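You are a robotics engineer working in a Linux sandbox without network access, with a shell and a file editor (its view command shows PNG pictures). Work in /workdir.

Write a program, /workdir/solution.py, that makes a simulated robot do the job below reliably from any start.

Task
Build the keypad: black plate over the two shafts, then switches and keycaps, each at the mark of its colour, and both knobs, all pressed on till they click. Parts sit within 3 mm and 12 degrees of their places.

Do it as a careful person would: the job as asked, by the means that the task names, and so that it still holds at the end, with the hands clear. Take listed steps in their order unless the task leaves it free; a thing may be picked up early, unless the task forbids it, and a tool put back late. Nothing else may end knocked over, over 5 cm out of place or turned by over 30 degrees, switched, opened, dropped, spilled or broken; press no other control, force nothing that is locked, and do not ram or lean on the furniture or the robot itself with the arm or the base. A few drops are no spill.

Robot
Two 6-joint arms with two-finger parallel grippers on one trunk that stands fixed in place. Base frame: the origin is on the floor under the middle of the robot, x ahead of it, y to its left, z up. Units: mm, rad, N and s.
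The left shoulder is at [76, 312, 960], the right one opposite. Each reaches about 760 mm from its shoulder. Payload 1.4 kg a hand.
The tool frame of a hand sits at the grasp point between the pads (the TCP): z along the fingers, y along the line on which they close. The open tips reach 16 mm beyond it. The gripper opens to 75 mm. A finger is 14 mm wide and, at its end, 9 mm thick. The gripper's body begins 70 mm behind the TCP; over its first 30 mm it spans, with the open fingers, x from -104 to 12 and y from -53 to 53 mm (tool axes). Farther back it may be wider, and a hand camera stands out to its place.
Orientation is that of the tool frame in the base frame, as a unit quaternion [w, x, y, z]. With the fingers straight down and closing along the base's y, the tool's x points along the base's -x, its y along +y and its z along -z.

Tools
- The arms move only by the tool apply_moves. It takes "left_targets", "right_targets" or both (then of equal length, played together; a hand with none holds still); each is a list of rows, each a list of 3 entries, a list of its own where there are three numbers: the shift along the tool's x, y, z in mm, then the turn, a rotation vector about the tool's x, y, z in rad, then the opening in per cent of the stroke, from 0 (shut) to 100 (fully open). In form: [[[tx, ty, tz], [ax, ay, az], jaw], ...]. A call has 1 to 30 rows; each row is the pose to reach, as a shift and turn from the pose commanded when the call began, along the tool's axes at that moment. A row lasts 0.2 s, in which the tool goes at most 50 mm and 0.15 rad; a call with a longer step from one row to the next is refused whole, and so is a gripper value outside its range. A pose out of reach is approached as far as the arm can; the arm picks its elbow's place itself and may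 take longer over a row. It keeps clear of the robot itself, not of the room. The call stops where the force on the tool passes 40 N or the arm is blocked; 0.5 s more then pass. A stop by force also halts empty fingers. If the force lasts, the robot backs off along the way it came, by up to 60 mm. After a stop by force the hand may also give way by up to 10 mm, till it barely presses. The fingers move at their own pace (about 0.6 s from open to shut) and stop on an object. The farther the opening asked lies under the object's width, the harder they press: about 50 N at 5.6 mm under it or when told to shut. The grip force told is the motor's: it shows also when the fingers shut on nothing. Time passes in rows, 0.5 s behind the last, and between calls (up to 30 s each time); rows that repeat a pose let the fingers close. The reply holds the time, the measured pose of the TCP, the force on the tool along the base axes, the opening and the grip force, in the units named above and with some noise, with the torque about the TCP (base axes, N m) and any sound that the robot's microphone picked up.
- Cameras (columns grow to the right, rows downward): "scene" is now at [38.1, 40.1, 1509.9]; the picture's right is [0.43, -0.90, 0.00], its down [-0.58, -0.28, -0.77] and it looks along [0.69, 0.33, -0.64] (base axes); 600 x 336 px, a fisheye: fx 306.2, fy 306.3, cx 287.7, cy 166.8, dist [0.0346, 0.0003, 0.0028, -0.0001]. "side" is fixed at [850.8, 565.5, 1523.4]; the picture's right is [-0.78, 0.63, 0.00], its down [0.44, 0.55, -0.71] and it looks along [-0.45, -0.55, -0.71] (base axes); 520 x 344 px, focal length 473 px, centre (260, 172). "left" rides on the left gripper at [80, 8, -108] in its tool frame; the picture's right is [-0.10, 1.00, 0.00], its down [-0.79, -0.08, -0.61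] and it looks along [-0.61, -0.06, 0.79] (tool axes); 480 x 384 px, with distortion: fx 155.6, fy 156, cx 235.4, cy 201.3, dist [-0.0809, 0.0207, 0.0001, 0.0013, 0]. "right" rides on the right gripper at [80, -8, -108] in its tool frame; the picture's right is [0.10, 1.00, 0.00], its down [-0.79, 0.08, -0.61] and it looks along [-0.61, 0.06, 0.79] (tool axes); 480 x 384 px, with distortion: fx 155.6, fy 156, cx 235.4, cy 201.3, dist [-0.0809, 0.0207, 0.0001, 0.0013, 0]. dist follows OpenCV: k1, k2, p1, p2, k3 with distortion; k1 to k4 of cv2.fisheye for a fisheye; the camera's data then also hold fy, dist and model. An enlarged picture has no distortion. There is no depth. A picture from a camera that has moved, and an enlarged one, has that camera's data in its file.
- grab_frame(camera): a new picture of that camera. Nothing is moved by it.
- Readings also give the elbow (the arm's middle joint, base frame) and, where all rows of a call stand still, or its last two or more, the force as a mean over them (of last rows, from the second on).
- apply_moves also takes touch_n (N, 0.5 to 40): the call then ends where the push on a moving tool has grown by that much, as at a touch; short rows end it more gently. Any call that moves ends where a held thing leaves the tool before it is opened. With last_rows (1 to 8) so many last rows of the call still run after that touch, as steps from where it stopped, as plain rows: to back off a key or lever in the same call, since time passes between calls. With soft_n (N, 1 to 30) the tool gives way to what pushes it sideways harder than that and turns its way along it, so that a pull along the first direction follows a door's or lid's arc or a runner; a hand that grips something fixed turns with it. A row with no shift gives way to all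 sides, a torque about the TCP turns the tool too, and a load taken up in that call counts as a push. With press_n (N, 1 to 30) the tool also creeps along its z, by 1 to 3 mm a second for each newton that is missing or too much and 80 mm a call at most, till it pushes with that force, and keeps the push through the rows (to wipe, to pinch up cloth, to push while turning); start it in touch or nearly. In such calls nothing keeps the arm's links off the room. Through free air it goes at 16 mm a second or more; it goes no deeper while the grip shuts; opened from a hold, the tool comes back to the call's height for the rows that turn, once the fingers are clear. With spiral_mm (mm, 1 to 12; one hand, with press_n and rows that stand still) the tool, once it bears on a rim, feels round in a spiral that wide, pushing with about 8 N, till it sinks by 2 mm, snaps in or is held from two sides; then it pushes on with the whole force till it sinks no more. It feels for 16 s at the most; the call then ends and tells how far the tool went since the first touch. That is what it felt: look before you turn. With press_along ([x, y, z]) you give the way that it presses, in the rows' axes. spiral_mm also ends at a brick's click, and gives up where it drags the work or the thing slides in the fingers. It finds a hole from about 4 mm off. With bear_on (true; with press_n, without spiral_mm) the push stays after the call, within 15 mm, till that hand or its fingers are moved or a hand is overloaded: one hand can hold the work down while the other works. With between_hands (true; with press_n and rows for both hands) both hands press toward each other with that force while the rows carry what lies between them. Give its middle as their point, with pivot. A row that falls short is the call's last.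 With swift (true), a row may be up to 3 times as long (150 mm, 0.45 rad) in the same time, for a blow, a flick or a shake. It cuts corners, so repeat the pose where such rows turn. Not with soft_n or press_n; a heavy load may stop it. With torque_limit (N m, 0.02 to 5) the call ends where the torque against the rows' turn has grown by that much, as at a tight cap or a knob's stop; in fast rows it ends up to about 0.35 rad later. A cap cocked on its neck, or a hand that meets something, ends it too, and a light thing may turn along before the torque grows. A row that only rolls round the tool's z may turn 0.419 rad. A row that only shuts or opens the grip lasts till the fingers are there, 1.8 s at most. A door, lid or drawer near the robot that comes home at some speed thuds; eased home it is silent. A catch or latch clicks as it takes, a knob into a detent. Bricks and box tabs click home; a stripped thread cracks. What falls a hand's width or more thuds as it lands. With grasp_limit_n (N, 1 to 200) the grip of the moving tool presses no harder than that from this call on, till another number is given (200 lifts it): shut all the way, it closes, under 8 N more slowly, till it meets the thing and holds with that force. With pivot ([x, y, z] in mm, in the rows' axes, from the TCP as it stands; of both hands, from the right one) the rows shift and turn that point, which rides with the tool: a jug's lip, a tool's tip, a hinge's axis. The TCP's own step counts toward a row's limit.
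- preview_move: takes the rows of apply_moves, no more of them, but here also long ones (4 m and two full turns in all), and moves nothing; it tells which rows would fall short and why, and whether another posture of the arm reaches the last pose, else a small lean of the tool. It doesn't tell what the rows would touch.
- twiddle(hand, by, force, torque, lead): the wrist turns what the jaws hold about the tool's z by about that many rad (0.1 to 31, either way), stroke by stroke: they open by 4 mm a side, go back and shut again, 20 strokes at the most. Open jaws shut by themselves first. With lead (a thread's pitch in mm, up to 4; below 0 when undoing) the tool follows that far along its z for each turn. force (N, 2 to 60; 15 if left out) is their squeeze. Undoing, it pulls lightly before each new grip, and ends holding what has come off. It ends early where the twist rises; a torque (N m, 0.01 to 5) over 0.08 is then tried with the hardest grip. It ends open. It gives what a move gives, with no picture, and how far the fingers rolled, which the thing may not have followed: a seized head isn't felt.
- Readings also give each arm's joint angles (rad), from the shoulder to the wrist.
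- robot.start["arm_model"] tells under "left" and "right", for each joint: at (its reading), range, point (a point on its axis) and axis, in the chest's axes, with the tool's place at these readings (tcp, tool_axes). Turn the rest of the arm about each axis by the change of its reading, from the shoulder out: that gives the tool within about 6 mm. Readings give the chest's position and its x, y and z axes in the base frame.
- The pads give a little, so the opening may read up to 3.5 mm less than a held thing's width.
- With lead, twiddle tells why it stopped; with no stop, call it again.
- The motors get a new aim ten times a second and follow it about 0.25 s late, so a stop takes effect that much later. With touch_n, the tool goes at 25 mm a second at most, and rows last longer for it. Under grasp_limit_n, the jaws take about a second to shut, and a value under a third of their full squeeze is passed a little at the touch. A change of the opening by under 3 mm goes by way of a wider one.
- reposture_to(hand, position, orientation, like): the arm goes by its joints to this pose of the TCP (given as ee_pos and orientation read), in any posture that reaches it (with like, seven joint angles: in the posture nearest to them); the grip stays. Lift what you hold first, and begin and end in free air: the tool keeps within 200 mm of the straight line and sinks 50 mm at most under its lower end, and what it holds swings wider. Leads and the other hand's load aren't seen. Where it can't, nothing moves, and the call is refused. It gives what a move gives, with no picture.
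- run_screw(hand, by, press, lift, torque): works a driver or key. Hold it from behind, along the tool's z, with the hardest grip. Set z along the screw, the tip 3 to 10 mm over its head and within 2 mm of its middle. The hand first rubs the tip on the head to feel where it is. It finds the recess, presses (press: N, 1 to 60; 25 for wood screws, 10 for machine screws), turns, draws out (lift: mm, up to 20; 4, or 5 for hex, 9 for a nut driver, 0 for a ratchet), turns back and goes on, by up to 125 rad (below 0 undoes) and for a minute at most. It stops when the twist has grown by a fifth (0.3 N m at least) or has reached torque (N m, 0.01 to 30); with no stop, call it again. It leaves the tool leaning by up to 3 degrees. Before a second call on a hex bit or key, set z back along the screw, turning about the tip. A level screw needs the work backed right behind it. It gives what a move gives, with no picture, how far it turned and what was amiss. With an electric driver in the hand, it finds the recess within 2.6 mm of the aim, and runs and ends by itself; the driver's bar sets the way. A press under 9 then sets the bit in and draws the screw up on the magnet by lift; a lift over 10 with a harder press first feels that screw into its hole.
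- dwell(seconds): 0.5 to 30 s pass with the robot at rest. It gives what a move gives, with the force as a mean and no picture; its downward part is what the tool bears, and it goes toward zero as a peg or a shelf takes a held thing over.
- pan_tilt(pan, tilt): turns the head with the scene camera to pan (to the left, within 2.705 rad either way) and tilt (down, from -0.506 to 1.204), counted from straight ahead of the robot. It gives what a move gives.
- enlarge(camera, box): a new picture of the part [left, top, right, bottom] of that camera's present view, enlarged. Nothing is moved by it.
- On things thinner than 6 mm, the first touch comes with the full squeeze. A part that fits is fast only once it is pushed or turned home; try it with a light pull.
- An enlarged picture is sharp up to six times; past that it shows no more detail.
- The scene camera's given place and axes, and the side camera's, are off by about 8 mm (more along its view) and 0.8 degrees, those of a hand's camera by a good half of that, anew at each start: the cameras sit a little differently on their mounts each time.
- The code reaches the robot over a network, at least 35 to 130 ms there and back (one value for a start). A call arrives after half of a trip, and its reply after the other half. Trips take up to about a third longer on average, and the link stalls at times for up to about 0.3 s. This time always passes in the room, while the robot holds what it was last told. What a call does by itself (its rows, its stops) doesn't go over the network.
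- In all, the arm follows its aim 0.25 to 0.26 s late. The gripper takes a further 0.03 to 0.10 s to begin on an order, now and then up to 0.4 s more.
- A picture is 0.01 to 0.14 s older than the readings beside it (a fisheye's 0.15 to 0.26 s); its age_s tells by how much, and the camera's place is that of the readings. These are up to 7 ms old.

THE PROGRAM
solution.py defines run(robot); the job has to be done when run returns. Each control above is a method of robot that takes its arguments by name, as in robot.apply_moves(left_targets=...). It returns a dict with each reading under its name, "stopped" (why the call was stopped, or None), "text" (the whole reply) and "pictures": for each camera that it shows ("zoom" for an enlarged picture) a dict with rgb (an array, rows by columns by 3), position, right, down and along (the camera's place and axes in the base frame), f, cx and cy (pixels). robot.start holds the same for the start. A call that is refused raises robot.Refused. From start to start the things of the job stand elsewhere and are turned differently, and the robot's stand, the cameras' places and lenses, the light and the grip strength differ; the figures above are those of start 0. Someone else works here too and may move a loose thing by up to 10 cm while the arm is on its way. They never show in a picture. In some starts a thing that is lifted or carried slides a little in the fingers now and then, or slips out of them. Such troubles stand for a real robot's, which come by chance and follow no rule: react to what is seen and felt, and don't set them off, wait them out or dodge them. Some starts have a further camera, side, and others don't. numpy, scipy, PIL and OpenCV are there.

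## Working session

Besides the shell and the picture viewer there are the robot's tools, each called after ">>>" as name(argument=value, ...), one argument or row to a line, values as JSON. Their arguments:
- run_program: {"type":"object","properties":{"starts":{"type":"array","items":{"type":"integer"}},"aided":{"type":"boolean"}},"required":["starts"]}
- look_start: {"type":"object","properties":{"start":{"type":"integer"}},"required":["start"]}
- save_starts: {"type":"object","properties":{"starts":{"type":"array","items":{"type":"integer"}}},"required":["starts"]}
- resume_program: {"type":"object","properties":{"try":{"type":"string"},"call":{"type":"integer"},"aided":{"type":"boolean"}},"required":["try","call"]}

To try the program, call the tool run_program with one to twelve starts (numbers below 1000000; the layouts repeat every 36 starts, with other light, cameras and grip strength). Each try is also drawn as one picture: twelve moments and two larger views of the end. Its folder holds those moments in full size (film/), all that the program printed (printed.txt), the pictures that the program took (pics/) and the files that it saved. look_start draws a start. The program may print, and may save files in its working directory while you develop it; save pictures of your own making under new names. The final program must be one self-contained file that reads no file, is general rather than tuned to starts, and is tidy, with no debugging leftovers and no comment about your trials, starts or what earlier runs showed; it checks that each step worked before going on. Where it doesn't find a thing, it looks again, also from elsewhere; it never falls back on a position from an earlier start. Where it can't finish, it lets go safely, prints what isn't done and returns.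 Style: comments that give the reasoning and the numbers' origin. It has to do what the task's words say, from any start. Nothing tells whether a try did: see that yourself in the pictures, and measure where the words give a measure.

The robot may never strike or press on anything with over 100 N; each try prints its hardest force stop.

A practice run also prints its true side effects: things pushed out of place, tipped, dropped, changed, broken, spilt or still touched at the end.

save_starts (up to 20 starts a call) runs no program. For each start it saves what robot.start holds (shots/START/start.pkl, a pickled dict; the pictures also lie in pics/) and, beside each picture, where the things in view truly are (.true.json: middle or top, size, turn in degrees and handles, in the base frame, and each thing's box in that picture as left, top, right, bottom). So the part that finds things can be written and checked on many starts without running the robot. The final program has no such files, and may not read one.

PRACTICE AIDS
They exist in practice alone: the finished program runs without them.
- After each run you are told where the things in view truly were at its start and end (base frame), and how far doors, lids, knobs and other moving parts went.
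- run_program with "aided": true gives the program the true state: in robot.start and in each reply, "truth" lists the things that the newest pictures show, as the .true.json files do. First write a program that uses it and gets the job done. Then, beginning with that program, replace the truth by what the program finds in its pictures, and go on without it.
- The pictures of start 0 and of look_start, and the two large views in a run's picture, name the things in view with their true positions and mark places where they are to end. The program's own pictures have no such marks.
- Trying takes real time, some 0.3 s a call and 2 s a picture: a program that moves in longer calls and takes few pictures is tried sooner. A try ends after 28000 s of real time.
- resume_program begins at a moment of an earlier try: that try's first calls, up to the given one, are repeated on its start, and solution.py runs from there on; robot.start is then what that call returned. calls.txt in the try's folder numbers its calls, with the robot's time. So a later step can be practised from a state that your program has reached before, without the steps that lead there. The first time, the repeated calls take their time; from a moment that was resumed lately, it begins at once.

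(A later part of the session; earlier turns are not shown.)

```bash
cd /workdir && cat src/b_shapes.py src/e_survey.py src/f_bench.py
```

```text
# ------------------------------------------------------------------ the things

COLOURS = ("red", "yellow", "green", "blue")

# Sizes as measured in enlarged pictures. The case's frame lies in its top face, in the
# middle of the row of sockets; a part's frame lies in the middle of its underside.
CASE_HEIGHT = 20.0
CASE_LOW, CASE_HIGH = (-98.0, -40.0, -CASE_HEIGHT), (98.0, 26.0, 0.0)
SOCKET_X = (-42.0, -14.0, 14.0, 42.0)
SHAFT_X = (-76.0, 76.0)
MARK_Y = -29.0
COLLAR = 4.5


class Shape:
    """Convex blocks, and points along their edges at which pictures are searched."""

    def __init__(self, glossy=False):
        self.glossy = glossy
        self.blocks, self.paints, self.corners = [], [], np.zeros((0, 3))
        self.samples = []
        self._edges = None

    def block(self, corners, paint):
        planes = np.unique(ConvexHull(corners).equations.round(6), axis=0)
        self.blocks.append(planes)
        self.paints.append(paint)
        self.corners = np.vstack([self.corners, corners])
        return self

    def edge(self, start, end, normals, paint, step):
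        """An edge of the last block. It counts where just one of its two faces shows."""
        start, end = np.array(start, float), np.array(end, float)
        count = max(1, round(np.linalg.norm(end - start) / step))
        for part in (np.arange(count) + 0.7) / (count + 0.4):
            self.samples.append((start + part * (end - start), unit(end - start), *normals,
                                 paint, len(self.blocks) - 1))

    def stack(self, levels, paint, step=1.5, x=0.0, sides=4, rims=None, ridge=False):
        """A block through level outlines (z, half length[, half width]), square or round.
        With ridge, the top's rim also counts where the wall under it shows."""
        angles = (np.arange(sides) + 0.5) * 2 * np.pi / sides
        outline = np.c_[np.cos(angles), np.sin(angles)] * (np.sqrt(2) if sides == 4 else 1)
        rings = np.array([np.c_[outline * half + (x, 0), np.full(sides, z)] for z, *half in levels])
        self.block(rings.reshape(-1, 3), paint)
        if step is None:
            return self
        onward = np.roll(rings, -1, axis=1)
        walls = unit(np.cross((onward - rings)[:-1], rings[1:] - rings[:-1]))
        faces = [np.tile(-UP, (sides, 1)), *walls, np.tile(UP, (sides, 1))]
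        for k, i in itertools.product(range(len(rings)), range(sides)):
            if rims is None or k in rims:
                self.edge(rings[k, i], onward[k, i], (faces[k][i], faces[k + 1][i]), paint, step)
            if k < len(walls):
                self.edge(rings[k, i], rings[k + 1, i], (walls[k, i - 1], walls[k, i]), paint, step)
            elif ridge:
                self.edge(rings[k, i], onward[k, i], (faces[k][i] - 0.3 * UP, -UP), "any", step)
        return self

    def patch(self, outline, paint, step, brink=False):
        """A painted area, anticlockwise, on top of the last block. At the block's brink an edge
        does not count where its wall shows as a thin strip, whose foot could be taken for it."""
        for start, end in zip(outline, np.roll(outline, -1, axis=0)):
            outward = unit(np.cross(end - start, UP))
            self.edge(start, end, (UP, outward if brink else 0.01 * outward - UP), paint, step)
            if brink:
                self.edge(start, end, (outward - 0.3 * UP, -UP), paint, step)
        return self

    def moved(self, pose):
        shape, axes = Shape(self.glossy), pose[:3, :3]
        shape.blocks = [planes @ inverse(pose) for planes in self.blocks]
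        shape.paints, shape.corners = self.paints, carry(pose, self.corners)
        shape.samples = [(carry(pose, point), axes @ along, axes @ first, axes @ second, paint, block)
                         for point, along, first, second, paint, block in self.samples]
        return shape

    @property
    def edges(self):
        if self._edges is None:
            self._edges = [np.array(column) for column in zip(*self.samples)]
        return self._edges


def rectangle(x, y, length, width, z=0.0):
    signs = np.array([(-1, -1), (1, -1), (1, 1), (-1, 1)])
    return np.c_[signs * (length / 2, width / 2) + (x, y), np.full(4, z)]


def circle(radius, z, count=36):
    angles = np.arange(count) * 2 * np.pi / count
    return np.c_[radius * np.cos(angles), radius * np.sin(angles), np.full(count, z)]


@functools.cache
def case_shape(order, marks_only=False):
    shape = Shape().block(box_corners(CASE_LOW, CASE_HIGH), "body")
    for x, colour in zip(SOCKET_X, order):
        shape.patch(rectangle(x, MARK_Y, 19.9, 13.3, 0.3), colour, 3)
    if not marks_only:
        shape.patch(rectangle(0, -7, 196, 66), "pale", 4, brink=True)
    for x in SHAFT_X:
        shape.stack([(0.1, 4.5), (COLLAR, 4.5), (16, 3)], "steel", None, x, 8)
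    return shape


def plate_shape():
    # Its sides mirror what is near, so only the top's rims count.
    shape = Shape().stack([(0, 91.85, 17.85), (3.7, 91.85, 17.85)], "dark", 3, rims=(1,))
    for x in SOCKET_X:
        shape.patch(rectangle(x, 0, 14.8, 14.8, 3.7), "any", 2)
    return shape


def switch_shape(colour):
    shape = Shape(glossy=True).stack([(-0.2, 5.8), (1.5, 6.87), (7, 6.87)], "dark", rims=(0, 1))
    shape.stack([(7, 7.72), (13.8, 7.72), (15.4, 6.35)], colour)
    shape.stack([(15.4, 3.55), (17.3, 3.55)], "pale")
    return shape.stack([(17.3, 2.2), (20, 2.2), (21.25, 1.45)], "pale", rims=(1, 2))


def keycap_shape(colour):
    return Shape(glossy=True).stack([(0, 8.97), (6.6, 9.0), (10.9, 7.35)], colour, ridge=True)


def knob_shape():
    # Its fluted side mirrors the table, so only the top counts.
    shape = Shape().stack([(0, 11), (15, 11), (16, 10.45)], "steel", None, sides=12)
    return shape.patch(circle(10.45, 16), "pale", 2)


class Lie:
    """A way for a part to lie on the table: upright, or tipped over by an angle with its top
    toward x. The frame stays level, on the table under the part's middle."""

    def __init__(self, shape, angle, turns, low, middle):
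        corners = carry(turn("y", angle), shape.corners)
        self.tip = np.eye(4)
        if angle:
            self.tip = shift(-corners[:, 0].min() - np.ptp(corners[:, 0]) / 2, 0, -corners[:, 2].min()) @ turn("y", angle)
        self.shape, self.angle, self.turns, self.low, self.middle = shape.moved(self.tip), angle, turns, low, middle


class Part:
    """A part, its place on the case, and where and how it was last seen to lie."""

    # width: between the pads.  turns: how many ways round it looks the same (24 stands for any).
    # low: of the pads over its underside; a switch's plate level is 6.5 mm up its side.
    # middle: the height of its painted patch.  depth: of its underside over the case's top
    # when home.  rim: the same when it has missed and stands on a shaft, plate or stem.
    # sunk: so far under the rim, it has surely gone in.  tips: the other faces it can rest on.
    KINDS = {
        # kind:   width, turns, low, middle, depth, rim, sunk, tips
        "plate":  (36.0, 2, 0.0, 3.7, 0.0, 16.0, 8.0, ()),
        "switch": (15.5, 4, 8.0, 11.0, -2.5, 4.0, 3.2, (88,)),
        "keycap": (18.0, 4, 1.0, 5.4, 14.5, 18.75, 2.1, (90, 111, 180)),
        "knob":   (22.0, 24, 4.0, 16.0, 5.0, 16.0, 3.0, (90, 180)),
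    }

    def __init__(self, kind, x, paint, shape):
        self.kind, self.paint = kind, paint
        self.name = f"{paint} {kind}" if paint in COLOURS else kind
        self.width, turns, low, middle, depth, rim, self.sunk, tips = self.KINDS[kind]
        self.seat, self.entry = shift(x, 0, depth), rim - depth
        self.top = shape.corners[:, 2].max()
        self.lies = [Lie(shape, 0, turns, low, middle)]
        self.lies += [Lie(shape, tip * DEG, *((turns, 2, middle) if tip == 180 else (1, 2, self.width / 2))) for tip in tips]
        self.pose, self.lie = None, self.lies[0]
        # Whether it was let go in its seat, whether it is known to be fast there, and whether it
        # has been through a setback, so that it may have toppled or lie aslant on something.
        self.placed = self.home = self.upset = False

    @property
    def shape(self):
        return self.lie.shape

    @property
    def sway(self):
        """How far from level its lie may be."""
        return 0.15 if self.upset and self.kind == "plate" else 0.01

    def settled(self, pose):
        return pose if self.sway > 0.1 and lean_of(pose) > 3 * DEG else level_off(pose)

    def turned(self, pose):
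        """The poses in which the part looks and fits the same."""
        return [pose @ turn("z", 2 * np.pi * k / self.lie.turns) for k in range(self.lie.turns)]

    def nearest(self, pose, other):
        """Of those poses, the one that is turned most like the other."""
        if self.lie.turns == 24:
            return pose @ turn("z", yaw_of(inverse(pose) @ other))
        return max(self.turned(pose), key=lambda option: np.trace(inverse(option) @ other))


def keypad_parts(order):
    """The parts in the order of fitting."""
    return [Part("plate", 0, "dark", plate_shape()),
            *(Part("switch", x, colour, switch_shape(colour)) for x, colour in zip(SOCKET_X, order)),
            *(Part("keycap", x, colour, keycap_shape(colour)) for x, colour in zip(SOCKET_X, order)),
            *(Part("knob", x, "pale", knob_shape()) for x in SHAFT_X)]


# The pads are 14 mm wide and end 16 mm beyond the TCP. The hand's camera shows the fingers
# tapering to a tip 1.8 mm thick at (8, 12) in the tool's x and z; the far edge slopes.
PAD_HALF, PAD_END, PAD_THICK = 7.0, 16.0, 9.0
TIP_X, TIP_Z = 8.0, 11.9


@functools.cache
def finger_shape(opening):
    shape = Shape()
    sections = [(TIP_Z, -3.5, 1.8), (-14.6, -26, 6.4), (-49, -68, 21.5)]
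    front = np.array([1.0, 0, 0])
    for side, pair in itertools.product((-1, 1), zip(sections, sections[1:])):
        shape.block(np.vstack([box_corners((back, side * opening / 2, z),
                                           (TIP_X, side * (opening / 2 + thick), z))
                               for z, back, thick in pair]), "dark")
        start, end = (np.array([TIP_X, side * (opening / 2 + thick), z]) for z, _, thick in pair)
        shape.edge(start, end + (0 if start[2] == TIP_Z else 0.6) * (start - end),
                   (front, unit(side * np.cross(front, end - start))), "dark", 1.5)
        if start[2] == TIP_Z:
            shape.edge(start - (0, side * 1.6, 0), start - (0, side * 0.5, 0), (front, UP), "dark", 0.25)
    return shape


# ------------------------------------------------------------------ finding the things

def join(pictures):
    """One view straight down from the head, out of its enlarged pictures (1.3 px a mm)."""
    pose = shift(*pictures[0]["position"]) @ turn("z", -np.pi / 2) @ turn("x", np.pi)
    size, whole = (2000, 1060), {"f": 950.0, "cx": 1000.0, "cy": 1120.0}
    rgb, weights = np.zeros((*size[::-1], 3), np.uint8), np.zeros(size[::-1], np.float32)

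    def matrix(lens):
        return np.array([[lens["f"], 0, lens["cx"] - 0.5], [0, lens["f"], lens["cy"] - 0.5], [0, 0, 1]])

    # Where two pictures overlap, each counts by how far off its border is.
    for picture in pictures:
        warp = matrix(picture) @ camera_pose(picture)[:3, :3].T @ pose[:3, :3] @ np.linalg.inv(matrix(whole))
        rows, columns = (np.minimum(np.arange(n), np.arange(n)[::-1]) for n in picture["rgb"].shape[:2])
        warped, weight = (cv2.warpPerspective(layer, warp, size, flags=kind | cv2.WARP_INVERSE_MAP) for layer, kind in (
            (picture["rgb"], cv2.INTER_CUBIC), (np.minimum.outer(rows, columns).astype(np.float32), cv2.INTER_LINEAR)))
        rgb = cv2.blendLinear(rgb, warped, weights, weight)
        weights += weight
    return View({**whole, "rgb": rgb}, pose)


def fit_case(view, order, guess, others, lean=0.02):
    """The marks first, since no other edge can be taken for theirs; then the whole outline.
    Where the hand hides most of the marks, the outline alone does better."""
    spread = (lean, lean, 0.05, 8, 8, 8)
    pose, _ = track(case_shape(order, True), guess, [view], others, spread, (9, 5, 2.5))
    fit = track(case_shape(order), pose, [view], others, spread, (2.5, 1.2, 0.6))
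    for start in (guess, pose):
        if fit[1] < 0.97:
            other = track(case_shape(order), start, [view], others, spread, (5, 4, 2.5, 1.2, 0.6))
            fit = max(fit, other, key=lambda option: option[1])
    return fit


def find_case(view, z, orders, others=(), fitted=(), lean=0.02):
    """The case's pose and the order of its marks, or None. Any two patches may be marks; their
    spacing gives the distance, so z need only be near. Rows of four and three are tried first.
    The other shapes and the parts fitted on the case may hide some of it."""
    patches = {colour: [blob[:3, 3] for blob in view.blobs(colour, z, 40, 520)] for colour in COLOURS}
    guesses = []
    for order, (i, j) in itertools.product(orders, itertools.combinations(range(4), 2)):
        for first, second in itertools.product(patches[order[i]], patches[order[j]]):
            way = (second - first) / (SOCKET_X[j] - SOCKET_X[i])
            scale = np.linalg.norm(way)
            if 0.7 < scale < 1.4:
                count = sum(any(np.linalg.norm(first + way * (x - SOCKET_X[i]) - patch) < 5
                                for patch in patches[colour]) for x, colour in zip(SOCKET_X, order))
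                pose = upright(view.eye + (first - view.eye) / scale, np.arctan2(way[1], way[0]))
                guesses.append((count + (j - i) / 4, order, pose @ shift(-SOCKET_X[i], -MARK_Y)))
    fits = [(*fit_case(view, order, pose, [*others, *((part.shape, pose @ part.seat) for part in fitted)], lean), order)
            for _, order, pose in sorted(guesses, key=lambda guess: -guess[0])[:4]]
    pose, share, order = max(fits, key=lambda fit: fit[1], default=(None, 0, None))
    return (pose, order) if share > 0.75 else None


def fit_lie(view, part, lie, starts, others, play):
    """Fits one lie of the part from the best of these starting poses: (share, pose)."""
    spread = (part.sway, part.sway, 0.3, 6, 6, play)
    reaches = (8, 5, 3) if part.kind == "plate" else (3, 2)
    pose, _ = max((track(lie.shape, start, [view], others, spread, reaches) for start in starts), key=lambda fit: fit[1])
    pose, share = track(lie.shape, pose, [view], others, spread, (1.5, 1, 0.6))
    if part.kind == "knob" and not lie.angle:
        # A ring has the same rim, but not the same middle.
        share *= 0.4 + 0.6 * view.painted(carry(pose, circle(2, lie.middle, 8)), "pale")
    return share, pose


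def recognise(view, part, blob, level, others, play):
    """Fits a part that lies about level high to a patch of its paint. Gives the share of the
    outline that bears the best pose out, that pose, and the lie. Upright has the benefit of the doubt."""
    best = (-1, None, None)
    for lie in part.lies if part.upset else part.lies[:1]:
        point = view.at_height(blob[:3, 3], level + lie.middle) - lie.middle * UP
        yaws = range(0, 360 // lie.turns, 30) if part.kind != "plate" else [0]
        share, pose = fit_lie(view, part, lie, [upright(point, yaw_of(blob) + yaw * DEG) for yaw in yaws], others, play)
        best = max(best, (share - 0.1 * bool(lie.angle), pose, lie), key=lambda fit: fit[0])
        if best[0] > 0.85:
            break
    return best


def patches_of(view, part, level):
    least, most = (3000, 9000) if part.kind == "plate" else (90, 750)
    return view.blobs(part.paint, level + part.lie.middle, least, most)


# ------------------------------------------------------------------ what is known of the table

# The beam that carries the arms. A hand comes from above, so it counts down to the floor.
BEAM = np.eye(4), (-200, -436, 0), (163, 436, 863)
BEAM_SHAPE = Shape().block(box_corners(*BEAM[1:]), "body")
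BEAM_SHAPE.made = ("beam_shape", ())  # DBG
# Unknown things near the work, such as folded glasses, are taken to be this high.
CLUTTER_HEIGHT = 42.0
REST_HEIGHT = 12.0


def box_distance(points, pose, low, high):
    local = carry(inverse(pose), points)
    beyond = np.maximum(low - local, local - high)
    return np.linalg.norm(beyond.clip(0), axis=-1) + beyond.max(-1).clip(None, 0)


class Bench:
    """The case, the parts, and whatever else the hands must keep clear of."""

    def __init__(self, case, order):
        self.case, self.order = level_off(case), order
        self.level = case[2, 3] - CASE_HEIGHT
        self.parts = keypad_parts(order)
        self.plate = self.parts[0]
        self.rest = None
        self.ground = np.zeros((0, 2), np.float32)
        self.mistakes = []
        self.clutter = None

    def switch_under(self, keycap):
        return next(part for part in self.parts if part.name == f"{keycap.paint} switch")

    @property
    def placed(self):
        return [part for part in self.parts if part.placed]

    def fitted(self, without=None):
        return [(part.shape, self.case @ part.seat) for part in self.placed if part is not without]

    def scenery(self, without=None):
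        """The shapes that may hide something, with their poses."""
        loose = [(part.shape, part.pose) for part in self.parts
                 if not part.placed and part.pose is not None and part is not without]
        return [(case_shape(self.order), self.case), *self.fitted(without), *loose, (BEAM_SHAPE, BEAM[0])]

    def boxes(self, without=None):
        boxes = [BEAM, (self.case, CASE_LOW, CASE_HIGH)]
        boxes += [(self.case, (x - 4, -4, 0), (x + 4, 4, 16)) for x in SHAFT_X]
        boxes += [(pose, shape.corners.min(0), shape.corners.max(0)) for shape, pose in self.scenery(without)[1:-1]]
        if self.rest is not None:
            # The plate's rest is two bars, joined by a low one.
            boxes += [(self.rest, (x - 5, -24, -REST_HEIGHT), (x + 5, 24, 0)) for x in (-60, 60)]
            boxes += [(self.rest, (-60, -6, -REST_HEIGHT), (60, 6, -8))]
        return boxes

    def room(self, points, boxes):
        """How far each point is from the nearest thing."""
        gaps = np.min([box_distance(points, *box) for box in boxes], axis=0)
        if self.clutter is None:
            return gaps
        view, spaces = self.clutter
        feet = np.c_[points[:, :2], np.full(len(points), self.level)]
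        columns, rows = view.pixels(feet).astype(int).clip(0, view.size - 1).T
        return np.minimum(gaps, np.maximum(spaces[rows, columns], points[:, 2] - self.level - CLUTTER_HEIGHT))

    def map_clutter(self, view):
        """Whatever is neither wood nor a known thing. Glare pales the wood and shade darkens it,
        but only other things are both paler and darker."""
        def foreign(rgb):
            hue, saturation, value = cv2.cvtColor(rgb, cv2.COLOR_RGB2HSV).transpose(2, 0, 1)
            return (saturation < 0.45) | (abs(hue - 26) > 16) | (saturation < 0.72) & (value < dark)

        dark = 0.6 * np.median(view.rgb[::4, ::4].max(-1))
        mask = view.each_strip(foreign).astype(np.uint8)
        for pose, low, high in self.boxes():
            corners = carry(pose, box_corners(np.subtract(low, 7), np.add(high, 7)))
            cv2.fillConvexPoly(mask, cv2.convexHull(view.pixels(corners).astype(np.int32)), 0)
        mask = cv2.morphologyEx(mask, cv2.MORPH_OPEN, np.ones((3, 3)))
        millimetres = (view.eye[2] - self.level) / view.focal
        spaces = cv2.distanceTransform(1 - mask, cv2.DIST_L2, 3) * np.float32(millimetres) - 2
        self.clutter = view, spaces

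    def sightings(self, view, part, others, near=None):
        """Where in the view the part may be: (score, pose, lie). With near, only within 13 cm of that."""
        # The marks, the parts already fitted and the green board in the sockets have the same paints.
        taken = [carry(self.case, (x, MARK_Y, 0)) for x, colour in zip(SOCKET_X, self.order) if colour == part.paint]
        taken += [carry(self.case @ other.seat, (0, 0, other.lie.middle)) for other in self.placed]
        taken += [carry(self.case, (x, 0, 0)) for x in SOCKET_X if part.paint == "green"]
        found = []
        for blob in patches_of(view, part, self.level):
            if distance(blob, self.case) > 550 or near is not None and distance(blob, near) > 180 or any(
                    np.linalg.norm(view.at_height(blob[:3, 3], point[2]) - point) < 7 for point in taken):
                continue
            local = carry(inverse(self.case), view.at_height(blob[:3, 3], self.case[2, 3] + part.lie.middle))
            if (local[:2] > CASE_LOW[:2]).all() and (local[:2] < CASE_HIGH[:2]).all():
                level, play = self.case[2, 3] + (8 if part.kind == "plate" else 2), 5
            elif part.kind == "plate":
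                level, play = self.level + REST_HEIGHT / 2, 8
            else:
                level, play = self.level, 3
            share, pose, lie = recognise(view, part, blob, level, others, play)
            # The parts are laid out round the case; a look-alike far off is less likely one.
            if near is None or distance(pose, near) < 130:
                found.append((share - 0.5 * ramp(distance(pose, self.case), 350, 550), pose, lie))
        return found

    def identify(self, view, parts, others, least):
        """Gives each of these parts the best place that no other part has. A place counts less
        for each time that the hand did not find the part there."""
        claims = [(score - 0.15 * sum(name == part.name and distance(pose, place) < 20 for name, place in self.mistakes),
                   part, pose, lie) for part in parts for score, pose, lie in self.sightings(view, part, others)]
        for score, part, pose, lie in sorted(claims, key=lambda claim: -claim[0]):
            if score > least and part.pose is None and all(
                    other.placed or other.pose is None or distance(other.pose, pose) > 13 for other in self.parts):
                part.pose, part.lie = part.settled(pose), lie
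                log("found", part.name, pv(pose), score, lie.angle / DEG)  # DBG
        if self.rest is None and self.plate.pose is not None and not self.plate.placed:
            self.rest = level_off(self.plate.pose)
        # The table is convex, so it is known to reach as far as any of the things has stood.
        places = [self.case, *(part.pose for part in parts if part.pose is not None
                               and distance(part.pose, self.case) < 400)]
        self.ground = np.vstack([self.ground, [pose[:2, 3] for pose in places]]).astype(np.float32)

    def free_spots(self, part, rank):
        """Places on the table with room for the part and the fingers, the lowest in rank first."""
        hull = cv2.convexHull(self.ground)
        low, high = self.ground.min(0), self.ground.max(0)
        grid = [(x, y, self.level) for x in np.arange(low[0], high[0], 10) for y in np.arange(low[1], high[1], 10)
                if cv2.pointPolygonTest(hull, (float(x), float(y)), True) > -10]
        grid = np.array(grid).reshape(-1, 3)
        room = self.room(grid + 5 * UP, self.boxes(part))
        spots = []
        for index in np.argsort([rank(point) + 6 * max(0, 50 - gap) for point, gap in zip(grid, room)]):
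            if room[index] > 28 and box_distance(grid[index], *BEAM) > 110 and all(np.linalg.norm(grid[index] - spot) > 45 for spot in spots):
                spots.append(grid[index])
        return spots
```

```bash
cd /workdir && cat src/g_plan.py src/c_vision.py
```

```text
# ------------------------------------------------------------------ choosing arm and grip

# The fingers lean forward to reach far. Beyond 54 degrees the camera would meet the table,
# and at -30 the gripper's body comes as near to it.
TILTS = np.array([-30, -20, -10, 0, 8, 15, 22, 28, 33, 38, 42, 46, 49, 52, 54]) * DEG
# The fingers open this much wider than a part to take it, and to let it go in its seat.
TAKE_GAP, LEAVE_GAP = 9.0, 4.0
# The cost of putting a part down and taking it again, against 1 for a lean of 38 degrees.
RELAY = 2.5
# Friction holds a part in pads that are this far from square to it.
LEAN, SKEW = 10 * DEG, 20 * DEG


@functools.cache
def hand_points(opening):
    """Points over the fingers, the gripper's body and the camera, in the tool frame."""
    sections = ((PAD_END, -7, 9), (8, -7, 9), (0, -14, 9), (-15, -26, 9), (-32, -47, 14), (-49, -68, 21))
    fingers = [(x, side * (opening / 2 + out), z) for z, back, thick in sections
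               for x in np.linspace(back, PAD_HALF, 3) for out in (0, thick) for side in (-1, 1)]
    body = itertools.product(np.linspace(-104, 12, 5), np.linspace(-53, 53, 5), (-70, -100))
    return np.array([*fingers, *body, *box_corners((69, -19, -119), (91, 19, -97))])


class Grip:
    """A way to hold a standing part: the hand's pose in its frame, heading along its x.
    With skew or lean the pads are not square to its sides."""

    def __init__(self, part, tilt, along=0.0, skew=0.0, lean=0.0):
        # The pads' lowest corner lies behind the part's axis by so much that the patch which they
        # cover is centred on it. Leaning, they go lower, so that both bear.
        hand = hand_pose((0, 0, 0), 0, tilt)
        side = PAD_HALF if tilt >= 0 else -PAD_HALF
        corner = np.array([-side * ramp(abs(tilt), 45 * DEG, 0), 0, part.lie.low])
        self.pose = (shift(along, 0, -part.width / 2 * abs(np.sin(lean))) @ turn("z", skew) @ turn("x", lean)
                     @ shift(*corner - carry(hand, (side, 0, PAD_END))) @ hand)
        self.opening = part.width * (abs(np.cos(skew)) + abs(np.sin(skew))) + TAKE_GAP
        self.cost = 1.5 * (abs(skew) == SKEW) + 1.5 * (lean != 0) + abs(along) / 40


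def excess_tilt(hand):
    """By how much a hand would have to lean too far to have a part upright; hand is in the part's frame."""
    return tilt_of(hand) - np.clip(tilt_of(hand), TILTS[0], TILTS[-2])


class Planner:
    """Weighs the ways to get one part to its seat."""

    def __init__(self, bench, arms, part, failures):
        self.bench, self.arms, self.part, self.failures = bench, arms, part, failures
        self.boxes = bench.boxes(part)
        self.best_seat = functools.cache(lambda arm, grip: self.seat_for(arm, grip.pose))
        # The plate can also be held toward its ends, which may be all that a hand can get at.
        ways = itertools.product((0, -45, 45, -80, 80), (0, -LEAN, LEAN)) if part.kind == "plate" else [(0, 0)]
        self.grips = [Grip(part, tilt, along, lean=lean) for along, lean in ways for tilt in TILTS]

    def cost(self, arm, hand, opening, boxes, load=np.zeros((0, 3))):
        cost = max(arm.strain(hand), arm.strain(shift(z=15) @ hand))
        if cost == np.inf:
            return cost
        room = self.bench.room(np.vstack([carry(hand, hand_points(opening)), load]), boxes).min()
        # The camera has to see the part too. Behind a low thing it does so on the way down, at least.
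        near, far = (np.linspace(carry(hand, (0, 0, 10)), carry(pose, arm.mount[:3, 3]), 12)[2:]
                     for pose in (hand, backed_off(hand, 65)))
        hidden = ramp(self.bench.room(near, boxes).min(), 3, -5) + 6 * ramp(box_distance(far, *BEAM).min(), 8, -8)
        tried = sum(other is arm and distance(hand, pose) < 25 and np.trace(inverse(pose) @ hand) > 3.9
                    for other, pose in self.failures)
        return (cost + ((tilt_of(hand) - 12 * DEG) / (26 * DEG)) ** 2 + 2 * hidden + 1.5 * tried
                + ramp(room, 6, 1) + 2 * max(0, 1 - room))

    def seat_for(self, arm, grip):
        """The cheapest pose for the part at its seat, with the hand so placed on it: (cost, seat)."""
        part, case = self.part, self.bench.case
        # Here the fingertips are meant to come close to the case and the plate.
        boxes = [box for box in self.boxes if box[2][0] < 80 or box is BEAM]
        boxes.append((case, CASE_LOW, np.subtract(CASE_HIGH, (0, 0, 8))))
        # The flatter the hand, the flatter the camera's view of the case.
        flat = 6 * ramp(tilt_of(grip), 28 * DEG, 46 * DEG)
        seats = [(0, seat) for seat in part.turned(part.seat)]
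        if part.kind == "plate":
            # Its holes are 4 mm wider than the shafts, so it also goes on with one edge raised.
            seats += [(1.5, seat @ shift(z=5) @ turn("x", side * LEAN)) for _, seat in seats for side in (-1, 1)]
        best = (np.inf, None)
        for extra, seat in seats:
            hand = case @ seat @ grip
            cost = extra + flat + self.cost(arm, hand, part.width + LEAVE_GAP, boxes)
            if cost < best[0]:
                # The case is measured best with its marks in sight.
                others = [(finger_shape(part.width), hand), (part.shape, case @ seat), *self.bench.fitted()]
                marks = carry(case, [(x, MARK_Y, 0) for x in SOCKET_X])
                cost += 1 - in_sight(marks, (hand @ arm.mount)[:3, 3], others).mean()
                best = min(best, (cost, seat), key=lambda option: option[0])
        return best

    def best_fitter(self):
        """The arm and the grip that suit the seat best."""
        return min(itertools.product(self.arms, self.grips[:len(TILTS)]), key=lambda way: self.best_seat(*way)[0])

    def best_presser(self):
        """The arm and its pose with shut fingers on the middle of the seated part's top."""
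        top = carry(self.bench.case @ self.part.seat, (0, 0, self.part.top))
        ways = []
        for arm, turned, tilt in itertools.product(self.arms, (0, -30, 30, -60, 60), TILTS):
            hand = hand_pose((0, 0, 0), np.arctan2(*(top - arm.root)[1::-1]) + turned * DEG, tilt)
            # It is the pads' lowest edge that bears.
            edge = np.copysign(PAD_HALF - 2, tilt) * ramp(abs(tilt), 0, 8 * DEG)
            hand[:3, 3] = top - carry(hand, (edge, 0, PAD_END))
            ways.append((self.cost(arm, hand, 0, self.boxes) + abs(turned) / 200, arm, hand))
        cost, arm, hand = min(ways, key=lambda way: way[0])
        if cost == np.inf:
            raise Setback(f"the seat of the {self.part.name} is out of reach")
        return arm, hand

    def grasps(self, pose, grips):
        """(cost, arm, grip, hand) for the ways to take the part from this pose, the cheapest first."""
        ways = [(arm, grip, turned @ grip.pose) for arm in self.arms for grip in grips for turned in self.part.turned(pose)]
        ways = [(grip.cost + self.cost(arm, hand, grip.opening, self.boxes), arm, grip, hand) for arm, grip, hand in ways]
        return sorted((way for way in ways if way[0] < np.inf), key=lambda way: way[0])

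    def first_allowed(self, ways):
        """The cheapest of these ways; near the beam, the robot has the last word."""
        for way in sorted(ways, key=lambda way: way[0])[:40]:
            cost, arm, grip, hand = way
            if cost < np.inf and arm.allowed(hand, grip.opening):
                return way
        return np.inf, None, None, None

    def to_seat(self, grasps):
        return [(cost + self.best_seat(arm, grip)[0], arm, grip, hand) for cost, arm, grip, hand in grasps]

    def lay_down(self, arm, held):
        """The best pose in which to put the held part on the table: (cost, hand)."""
        part = self.part
        if part.kind == "plate" and self.bench.rest is not None:
            hands = [pose @ inverse(held) for pose in part.turned(self.bench.rest)]
            return min(((self.cost(arm, hand, part.width + TAKE_GAP, self.boxes), hand) for hand in hands),
                       key=lambda option: option[0])
        fitter, _ = self.best_fitter()
        # Both hands work best some 350 mm from their shoulders.
        spots = self.bench.free_spots(part, lambda spot: max(abs(np.hypot(*(spot - other.root)[:2]) - 350)
                                                             for other in (arm, fitter)))
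        best = (np.inf, None)
        for spot in spots[:6]:
            ahead = np.arctan2(*(spot - arm.root)[1::-1])
            poses = [upright(spot, ahead + turned * DEG) for turned in range(-180, 180, 15)]
            costs = [self.cost(arm, pose @ inverse(held), part.width + TAKE_GAP, self.boxes,
                               carry(pose, part.shape.edges[0][::4])) for pose in poses]
            for index in np.argsort(costs)[:1 if part.kind == "knob" else 4]:
                if costs[index] + 0.5 < best[0]:
                    onward = self.to_seat(self.grasps(poses[index], self.grips))
                    cost = costs[index] + min((way[0] for way in onward), default=np.inf)
                    best = min(best, (cost, poses[index] @ inverse(held)), key=lambda option: option[0])
        return best

    def righting(self):
        """The grasp for a toppled part. Leaning from one end of its range to the other, the hand
        turns it by up to 82 degrees; from 25 degrees short of upright, it rights itself."""
        part, ways = self.part, []
        grips = [Grip(part, tilt, skew=skew) for tilt in TILTS for skew in (0, np.pi)]
        for cost, arm, grip, hand in self.grasps(part.pose, grips):
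            short = abs(excess_tilt(inverse(part.lie.tip) @ grip.pose)) - (part.lie.angle - 82 * DEG)
            if short < 21 * DEG:
                ways.append((cost + (short / (12 * DEG)) ** 2, arm, grip, hand))
        return self.first_allowed(ways)

    def plan(self):
        """The cost of the grasp, the arm, its pose on the part, and the seat; or no seat, where the
        part is to be put down elsewhere first."""
        part = self.part
        if part.lie.angle:
            cost, arm, _, hand = self.righting()
            if cost < np.inf:
                log("plan righting", part.name, part.lie.angle / DEG, arm.hand, tilt_of(hand) / DEG, cost)  # DBG
                return cost, arm, hand, None
            raise Setback(f"no hand can set the {part.name} upright")
        grasps = self.grasps(part.pose, self.grips)
        cost, arm, grip, hand = self.first_allowed(self.to_seat(grasps))
        # The plate has no better place to lie than its rest.
        if cost > RELAY and part.kind != "plate":
            if part.lie.turns == 4:
                grasps += self.grasps(part.pose, [Grip(part, tilt, skew=skew) for tilt in TILTS for skew in (-SKEW, SKEW)])
            first, helper, _, grasp = self.first_allowed(grasps)
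            if cost > first + RELAY and cost > first + RELAY + self.lay_down(helper, inverse(grasp) @ part.pose)[0]:
                log("plan relay", part.name, helper.hand, tilt_of(grasp) / DEG, first, "direct", cost)  # DBG
                return first, helper, grasp, None
        if cost == np.inf:
            raise Setback(f"no hand can bring the {part.name} to its seat")
        seat_cost, seat = self.best_seat(arm, grip)
        log("plan", part.name, arm.hand, tilt_of(hand) / DEG, cost, "seat", seat_cost, pv(seat), grip.pose[0, 3], grip.cost)  # DBG
        return cost - seat_cost, arm, hand, seat

# ------------------------------------------------------------------ pictures

# The case's white under the room's warm light. The bounds below hold for a camera that shows it so.
WHITE = np.array([1.12, 1.0, 0.81])


def ramp(values, low, high):
    return np.clip((values - low) / (high - low), 0, 1)


def likeness(rgb, paint):
    """How much colours look like a paint; it falls by about 1 across that paint's edge."""
    rgb = np.asarray(rgb, np.float32)
    if paint == "any":
        return 2 * np.log(rgb.mean(-1).clip(0) + 15)
    if paint == "pale":
        # Wood and the four colours all lack one primary, white and steel do not.
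        return 1.2 * np.log(rgb.min(-1).clip(0) + 15)
    if paint == "dark":
        # Low for black and for its grey sheen, high for wood even in shadow, and for white.
        return -1.5 * np.log((rgb[..., 0] - 0.6 * rgb[..., 2]).clip(0) + 12)
    hsv = cv2.cvtColor(rgb.reshape(-1, 1, 3).clip(0, 255) / 255, cv2.COLOR_RGB2HSV).reshape(rgb.shape)
    hue, saturation = (hsv[..., 0] + 60) % 360 - 60, hsv[..., 1]
    # Hue outlasts shade and glare. The wood's is 25 to 31 degrees and the warm-lit white's
    # saturation up to 0.32, which sets the bounds for red and yellow.
    rise, fall, least = {"red": ((-30, -15), (19, 12), 0.35), "yellow": ((30, 38), (75, 62), 0.35),
                         "green": ((60, 85), (185, 165), 0.15), "blue": ((180, 200), (270, 250), 0.1)}[paint]
    return (ramp(hue, *rise) * ramp(hue, *fall) * ramp(saturation, least, least + 0.15)
            * ramp(hsv[..., 2], 0.04, 0.1))


class View:
    """An enlarged (so undistorted) picture and the pose of its camera."""

    def __init__(self, picture, pose, gains=1.0):
        self.rgb = cv2.GaussianBlur(picture["rgb"].astype(np.float32), (0, 0), 0.6)
        self.focal = picture["f"]
        self.centre = np.array([picture["cx"], picture["cy"]]) - 0.5
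        self.size = np.array(self.rgb.shape[1::-1])
        self.pose = pose
        self.balance(gains)

    @property
    def eye(self):
        return self.pose[:3, 3]

    def pixels(self, points):
        local = carry(inverse(self.pose), points)
        return local[..., :2] / np.maximum(local[..., 2:], 1) * self.focal + self.centre

    def shows(self, points, border=0):
        pixels = self.pixels(points)
        return ((pixels >= border) & (pixels <= self.size - 1 - border)).all(-1)

    def on_level(self, pixels, z):
        """Where the rays through these pixels meet the level plane at height z."""
        flat = (np.asarray(pixels, float) - self.centre) / self.focal
        rays = np.concatenate([flat, np.ones(flat.shape[:-1] + (1,))], -1) @ self.pose[:3, :3].T
        return self.eye + rays * (z - self.eye[2]) / np.minimum(rays[..., 2:], -1e-3)

    def at_height(self, points, z):
        """The points at height z that are seen in line with these."""
        return self.on_level(self.pixels(points), z)

    def colours(self, pixels):
        return np.stack([map_coordinates(self.rgb[..., k], [pixels[..., 1], pixels[..., 0]],
                                         order=1, mode="nearest") for k in range(3)], -1)

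    def colour_cast(self, case, others):
        """The factors for red, green and blue that give the case's top its usual warm white."""
        points = carry(case, [(side * x, MARK_Y, 0) for x in range(60, 92, 4) for side in (-1, 1)])
        whites = self.colours(self.pixels(points[self.shows(points, 3) & in_sight(points, self.eye, others)]))
        whites = whites[whites.max(1) < 248].clip(1)
        return WHITE * np.median(whites[:, 1:2] / whites, axis=0) if len(whites) > 3 else np.ones(3)

    def balance(self, gains):
        self.rgb *= np.float32(gains)
        self.masks = {}

    def each_strip(self, test):
        """A test of the colours, run over the picture in strips to spare memory."""
        return np.vstack([test(strip) for strip in np.array_split(self.rgb, 8)])

    def mask(self, paint):
        if paint not in self.masks:
            if paint in COLOURS:
                self.masks[paint] = self.each_strip(lambda rgb: likeness(rgb, paint) > 0.6)
            else:
                # White, steel and black are greys, with a saturation under 0.48; wood's is over 0.55.
                brightest = self.rgb.max(-1)
                grey = (self.rgb.min(-1) > 0.52 * brightest) & ~self.mask("blue") & ~self.mask("green")
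                light = brightest > 0.55 * np.percentile(brightest[::4, ::4], 75)
                self.masks[paint] = grey & (light if paint == "pale" else brightest < 125)
        return self.masks[paint]

    def painted(self, points, paint):
        """The share of these points at which the picture shows that paint."""
        columns, rows = self.pixels(points).round().astype(int).clip(0, self.size - 1).T
        return self.mask(paint)[rows, columns].mean()

    def blobs(self, paint, z, least, most):
        """The patches of a paint that span least to most mm2 at height z: their middles,
        with x along their length."""
        mask = cv2.morphologyEx(self.mask(paint).astype(np.uint8), cv2.MORPH_OPEN, np.ones((3, 3)))
        found = []
        for contour in cv2.findContours(mask, cv2.RETR_LIST, cv2.CHAIN_APPROX_SIMPLE)[0]:
            hull = cv2.convexHull(contour)
            moments = cv2.moments(hull)
            if moments["m00"] < 12 or cv2.contourArea(contour, oriented=True) > 0:
                continue
            point = self.on_level(np.array([moments["m10"], moments["m01"]]) / moments["m00"], z)
            sight = point - self.eye
            depth = sight @ self.pose[:3, 2]
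            pixel_area = (depth / self.focal) ** 2 * depth / np.linalg.norm(sight)
            if least < (moments["m00"] + cv2.arcLength(hull, True) / 2) * pixel_area < most:
                centre, sides, angle = cv2.minAreaRect(self.on_level(hull, z)[:, 0, :2].astype(np.float32))
                if max(sides) > 100:
                    # Perspective draws a long patch's centroid toward the camera.
                    point[:2] = centre
                found.append(upright(point, (angle + 90 * (sides[1] > sides[0])) * DEG))
        return found


def crossings(planes, starts, ways):
    """The stretch (first, last) of each line start + t * way that lies in a convex block."""
    heights = starts @ planes[:, :3].T + planes[:, 3]
    slopes = ways @ planes[:, :3].T
    times = -heights / np.where(abs(slopes) < 1e-9, 1e-9, slopes)
    entering = slopes < -1e-9
    return np.where(entering, times, -np.inf).max(1), np.where(entering, np.inf, times).min(1)


def in_sight(points, eye, others):
    """Which of the points none of the other shapes hides."""
    clear = np.ones(len(points), bool)
    for shape, pose in others:
        starts = carry(inverse(pose), points)
        ways = unit(carry(inverse(pose), eye) - starts)
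        for planes in shape.blocks:
            enter, leave = crossings(planes, starts, ways)
            clear &= leave < np.maximum(enter, 1.0)
    return clear


def outline(shape, pose, view, others):
    """The shape's edge points that the view should show, and the outward direction at each."""
    points, tangents, first, second, paints, owners = shape.edges
    eye = carry(inverse(pose), view.eye)
    sights = unit(eye - points)
    chosen = np.flatnonzero((((sights * first).sum(1) > 0) != ((sights * second).sum(1) > 0))
                            & view.shows(carry(pose, points), 4))
    outward = unit(np.cross(tangents[chosen], sights[chosen]))
    outward *= np.sign((outward * (first + second)[chosen]).sum(1))[:, None]
    clear = np.ones(len(chosen), bool)
    for other, other_pose in [(shape, pose), *others]:
        relative = inverse(other_pose) @ pose
        for side in (-0.7, 0.7):
            starts = carry(relative, points[chosen] + side * outward)
            ways = unit(carry(relative, eye) - starts)
            for k, (planes, paint) in enumerate(zip(other.blocks, other.paints)):
                enter, leave = crossings(planes, starts, ways)
                hit = (enter < leave) & ~((other_pose is pose) & (owners[chosen] == k))
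                # Hidden behind that block, or lost against it for having the same paint.
                clear &= ~(hit & ((leave > 1.0) | ((side > 0) & (paints[chosen] == paint))))
    return chosen[clear], outward[clear]


def find_edges(shape, pose, view, others, reach):
    """Seeks each outline point's edge within reach (mm) across it.

    Gives the points (shape's frame), the normals of the planes through the camera and the
    edges found (base frame), each point's mm per pixel, and how distinct its edge is."""
    chosen, outward = outline(shape, pose, view, others)
    points, tangents, paints = shape.edges[0][chosen], shape.edges[1][chosen], shape.edges[4][chosen]
    if not len(chosen):
        return points, points, np.zeros(0), np.zeros(0)
    pixels = view.pixels(carry(pose, points))
    along = unit(view.pixels(carry(pose, points + 0.1 * tangents)) - pixels)
    across = along[:, ::-1] * (1, -1)
    across *= np.sign((across * (view.pixels(carry(pose, points + 0.1 * outward)) - pixels)).sum(1))[:, None]
    scales = (carry(pose, points) - view.eye) @ view.pose[:3, 2] / view.focal
    limits = np.maximum(reach / scales, 2.0)
    steps = np.arange(-np.ceil(limits.max()) - 4, np.ceil(limits.max()) + 4.1, 0.5)
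    lines = pixels[:, None] + across[:, None] * steps[:, None]
    profiles = np.mean([view.colours(lines + k * along[:, None]) for k in (-1.5, 0, 1.5)], 0)
    likes = np.zeros(profiles.shape[:2])
    for paint in set(paints):
        likes[paints == paint] = likeness(profiles[paints == paint], paint)
    falls, middles = likes[:, 4:-12] - likes[:, 12:-4], steps[8:-8]
    falls[paints == "any"] = abs(falls[paints == "any"])
    if shape.glossy:
        # A face that mirrors something loses its paint; then any sharp change counts, but less.
        logs = np.log(profiles.clip(0) + 15)
        change = np.linalg.norm(logs[:, 4:-12] - logs[:, 12:-4], axis=-1)
        falls = np.where(falls > -0.2, np.maximum(falls, 0.55 * np.tanh(1.8 * change - 0.15)), falls)
    nearness = 1 - 0.4 * (middles / limits[:, None]) ** 2
    best = np.where(nearness >= 0.6, np.tanh(1.3 * falls) * nearness, -9).argmax(1)
    rows = np.arange(len(best))[:, None]
    # The edge lies where the colour changes fastest; that is free of the paints' thresholds.
    window = best[:, None] + 8 + np.arange(-4, 5)
    contrast = unit(profiles[rows, window[:, :1] - 1] - profiles[rows, window[:, -1:] + 1])
    slopes = ((profiles[rows, window - 1] - profiles[rows, window + 1]) * contrast).sum(-1)
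    weights = (slopes - 0.5 * slopes.max(1, keepdims=True)).clip(1e-6)
    found = pixels + across * ((steps[window] * weights).sum(1) / weights.sum(1))[:, None]
    rays = np.c_[(found - view.centre) / view.focal, np.ones(len(found))]
    normals = unit(np.cross(rays, np.c_[along, np.zeros(len(found))])) @ view.pose[:3, :3].T
    return points, normals, scales, ramp(falls[rows[:, 0], best], 0.12, 0.45)


def track(shape, guess, views, others, spread, reaches):
    """Fits a shape's pose to the views' edges, searching ever more narrowly.

    spread is how far the guess may be off (three turns, three shifts, in the shape's frame).
    Gives the pose and the share of the outline that then lies on edges."""
    pose, share = guess, 0.0
    stiffness = 1 / np.asarray(spread, float) ** 2
    for reach in reaches:
        found = [find_edges(shape, pose, view, others, reach) for view in views]
        points, normals, scales, distinct = (np.concatenate(column) for column in zip(*found))
        if len(points) < 8:
            return pose, 0.0
        eyes = np.concatenate([np.tile(view.eye, (len(edges[0]), 1)) for view, edges in zip(views, found)])
        # Neighbouring points err alike, so each is trusted to 0.25 mm or a pixel only.
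        noise = np.hypot(0.25, scales)
        for _ in range(5):
            misses = ((carry(pose, points) - eyes) * normals).sum(1)
            local = normals @ pose[:3, :3]
            slopes = np.c_[np.cross(points, local), local]
            weights = distinct / noise ** 2 / (1 + (misses / np.maximum(reach / 3, 0.7 * scales)) ** 2)
            step = np.linalg.solve(slopes.T * weights @ slopes + np.diag(stiffness),
                                   -slopes.T @ (weights * misses) - stiffness * to_vector(inverse(guess) @ pose))
            pose = pose @ from_vector(step)
        share = np.mean(distinct * (abs(misses) < np.maximum(0.35, scales)))
    return pose, share
```

```bash
cd /workdir && for s in 164 166 169 165; do echo == $s; grep -E "topple|spot|UPRIGHT|SETBACK|righting|DROPPED" runs/032_start$s/log.txt | cut -c1-260 | head -44; done
```

```text
== 164
topple green switch 2.61 0.0
spot green switch [408.22 202.96 760.34] [ 0.2   0.07 62.61] off [-5.49 -0.19  0.16] [1.0] 0.0 9  T[411, 205, 771]t0
spot green switch [408.64 197.58 755.74] [ 0.16  0.3  90.51] off [ 3.37 -1.66 -2.49] [0.75] 88.0 15  T[407, 200, 768]t90
plan righting green switch 88.0 left 46.0 1.96
spot green switch [406.96 191.18 754.58] [  0.61  -0.2  -85.56] off [-3.2  -7.48 -3.49] [0.76] 88.0 17  T[407, 200, 768]t90
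plan righting green switch 88.0 right 46.0 1.96
plan righting green switch 88.0 right 46.0 1.96
not spotted green switch [] 27  T[407, 200, 768]t90
not spotted green switch [] 28  T[407, 200, 768]t90
SETBACK the green switch is not where it was seen
plan righting green switch 88.0 left 46.0 1.96
spot green switch [406.79 191.63 755.01] [  0.8   -0.16 -85.31] off [-3.36 -7.04 -3.07] [0.77] 88.0 30  T[407, 200, 768]t90
plan righting green switch 88.0 left -20.0 2.21
spot green switch [407.13 198.68 760.52] [-0.5  -0.83 89.59] off [0.34 7.05 5.51] [0.66] 88.0 31  T[407, 200, 768]t90
plan righting green switch 88.0 left 46.0 1.96
spot green switch [407.43 192.29 753.99] [  0.7   -0.19 -84.56] off [ 0.3  -6.39 -6.53] [0.7] 88.0 32  T[407, 200, 768]t90
plan righting green switch 88.0 left -20.0 2.21
spot green switch [406.92 198.27 758.91] [-0.42  0.53 88.83] off [-0.51  5.98  4.92] [0.69] 88.0 33  T[407, 200, 768]t90
plan righting green switch 88.0 left 46.0 1.96
spot green switch [406.92 191.92 754.18] [  0.65  -0.15 -85.58] off [ 0.   -6.35 -4.73] [0.75] 88.0 34  T[407, 200, 768]t90
plan righting green switch 88.0 left -20.0 2.21
spot green switch [407.02 198.53 760.68] [-0.4  -1.01 89.29] off [0.1  6.62 6.51] [0.67] 88.0 35  T[407, 200, 768]t90
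topple green keycap 2.37 0.0
spot green keycap [ 376.14 -124.19  763.6 ] [ -1.34   0.98 178.94] off [ 0.42 -2.36  4.64] [0.86] 0.0 36  T[372, -119, 765]t0
spot green keycap [444.12 130.33 758.56] [ -0.76   1.62 158.1 ] off [ -2.11 -18.71  -7.84] [0.65] 0.0 37  T[441, 132, 765]t180
plan righting green keycap 111.0 left 38.0 2.36
not spotted green keycap [(0.45, '[415.16 194.69 755.87] [  0.11   0.16 169.81]', 0.0)] 39  T[441, 132, 765]t180
spot green keycap [410.1  196.02 759.84] [  0.17  -0.02 168.79] off [-2.1  -2.22 -1.66] [0.65] 0.0 40  T[441, 132, 765]t180
not spotted green keycap [(0.41, '[402.27 199.04 770.57] [-0.33 -0.19 92.81]', 90.0)] 41  T[441, 132, 765]t180
spot green keycap [409.43 197.05 759.94] [  -0.04   -0.18 -139.11] off [-0.67  1.04  0.1 ] [0.69] 0.0 42  T[441, 132, 765]t180
UPRIGHT green keycap T[441, 132, 765]t180
topple blue keycap 2.37 0.0
spot blue keycap [ 407.82 -174.45  763.07] [ -1.14   0.64 141.44] off [  9.33 -10.64   3.73] [0.94] 0.0 43  T[402, -167, 765]t0
spot blue keycap [456.55 222.87 754.58] [   0.93    0.82 -111.72] off [ 4.26  2.27 -9.22] [0.66] 90.0 44  T[453, 222, 769]t90
topple blue keycap 11.6 90.0
spot blue keycap [450.67 220.46 758.86] [   0.21    0.23 -114.96] off [-5.88 -2.42  4.28] [0.9] 90.0 45  T[453, 222, 769]t90
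spot blue keycap [470.17 218.85 760.01] [ -1.15   0.11 169.46] off [ 7.91 -0.82  0.78] [0.7] 0.0 48  T[469, 219, 765]t180
== 166
topple green switch 2.37 0.0
spot green switch [418.36 195.05 759.38] [ 0.13 -0.05 85.12] off [-4.29  0.34  0.1 ] [0.84] 0.0 10  T[420, 196, 771]t0
spot green switch [434.28 212.85 757.06] [   0.59    0.75 -103.69] off [  4.36   3.94 -11.74] [0.83] 88.0 15  T[432, 213, 768]t90
plan righting green switch 88.0 left 42.0 2.03
spot green switch [430.84 214.83 760.14] [   0.34    0.81 -102.61] off [-4.96  1.73  2.59] [0.89] 88.0 17  T[432, 213, 768]t90
spot green switch [431.91 210.01 759.07] [  0.67  -0.12 166.75] off [2.99 3.83 1.75] [0.93] 0.0 20  T[432, 212, 771]t0
UPRIGHT green switch T[432, 212, 771]t0
topple red keycap 2.37 0.0
spot red keycap [ 376.99 -143.68  761.84] [ -0.92   0.99 128.02] off [-0.62 -6.37  4.53] [0.9] 0.0 21  T[370, -135, 765]t0
spot red keycap [476.02 189.05 760.2 ] [ -1.01  -0.39 164.59] off [ 7.25 13.58 -5.53] [0.72] 0.0 22  T[474, 191, 765]t180
== 169
spot red switch [566.13 258.32 760.95] [ -0.22   0.09 164.02] off [ 0.49  2.97 -0.33] [0.98] 0.0 10  T[565, 256, 771]t0
DROPPED red switch
spot yellow switch [475.73 193.11 761.58] [ 0.22 -0.57 68.78] off [ 0.96  0.96 -1.38] [0.89] 0.0 14  T[475, 193, 771]t0
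DROPPED yellow switch
spot red keycap [ 374.85 -105.27  765.81] [-0.05  0.41 68.35] off [-1.19 -4.14  3.46] [0.73] 0.0 20  T[375, -101, 765]t0
DROPPED red keycap
spot yellow keycap [415.85 -38.35 762.55] [-0.25 -1.23 26.85] off [-1.52  0.1   0.84] [0.85] 0.0 26  T[416, -38, 765]t0
DROPPED yellow keycap
spot knob [ 592.72 -105.8   763.24] [ -0.19   0.81 146.63] off [-2.24 -1.76  0.6 ] [0.08, 0.86, 0.4] 0.0 40  T[645, -40, 768]t0 T[593, -104, 768]t0
DROPPED knob
spot knob [644.03 -40.75 763.21] [-0.4  -0.11 30.69] off [-2.33 -0.13 -0.05] [0.14, 0.1, 1.0, 0.0] 0.0 46  T[645, -40, 768]t0 T[576, -104, 768]t0
DROPPED knob
spot plate [408.6   93.07 773.32] [ 0.23 -0.08 87.48] off [ 0.63  0.92 -0.98] [0.94, 0.94] 0.0 51  T[407, 93, 774]t0
DROPPED plate
== 165
spot red switch [477.26 129.62 761.26] [ 0.05  0.12 24.43] off [-1.55  2.04  0.44] [0.96] 0.0 19  T[473, 124, 771]t0
DROPPED red switch
spot yellow switch [488.5  187.15 761.15] [ 0.15  0.26 55.86] off [-2.89  1.7   0.81] [0.99] 0.0 23  T[485, 183, 771]t0
DROPPED yellow switch
spot red keycap [212.5  -42.68 763.9 ] [  0.49  -1.54 123.08] off [-24.68 -36.22   4.65] [0.58] 0.0 27  T[205, -54, 765]t0
spot red keycap [182.55 -91.33 757.03] [  0.85   0.04 107.73] off [-29.95 -48.65  -6.87] [0.96] 0.0 28  T[181, -93, 765]t0
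spot red keycap [185.54 -89.83 758.86] [ -0.78   0.03 109.21] off [2.99 1.5  1.83] [0.94] 0.0 29  T[181, -93, 765]t0
DROPPED red keycap
spot yellow keycap [320.72 -67.05 763.24] [ 0.27  1.07 39.6 ] off [-1.3  -0.85  3.17] [0.84] 0.0 32  T[317, -71, 765]t0
DROPPED yellow keycap
spot knob [ 341.16 -220.35  762.33] [ 0.    0.77 91.57] off [-3.88  0.62  1.05] [0.92] 0.0 36  T[393, -149, 768]t0 T[342, -225, 768]t0
DROPPED knob
not spotted knob [(0.38, '[ 384.43 -181.01  764.2 ] [ -0.62   0.09 144.84]', 0.0)] 41  T[393, -149, 768]t0 T[340, -226, 836]t0 T[384, -184, 771]t90
spot knob [ 384.04 -183.06  762.22] [ -0.17  -0.1  126.68] off [-0.5  -4.55  0.48] [0.69] 0.0 42  T[393, -149, 768]t0 T[340, -226, 836]t0 T[384, -184, 771]t90
DROPPED knob
spot plate [378.46 125.01 777.43] [ 0.11  0.15 51.41] off [-1.28  1.08  6.78] [0.96, 0.96] 0.0 47  T[373, 119, 774]t0
DROPPED plate
```

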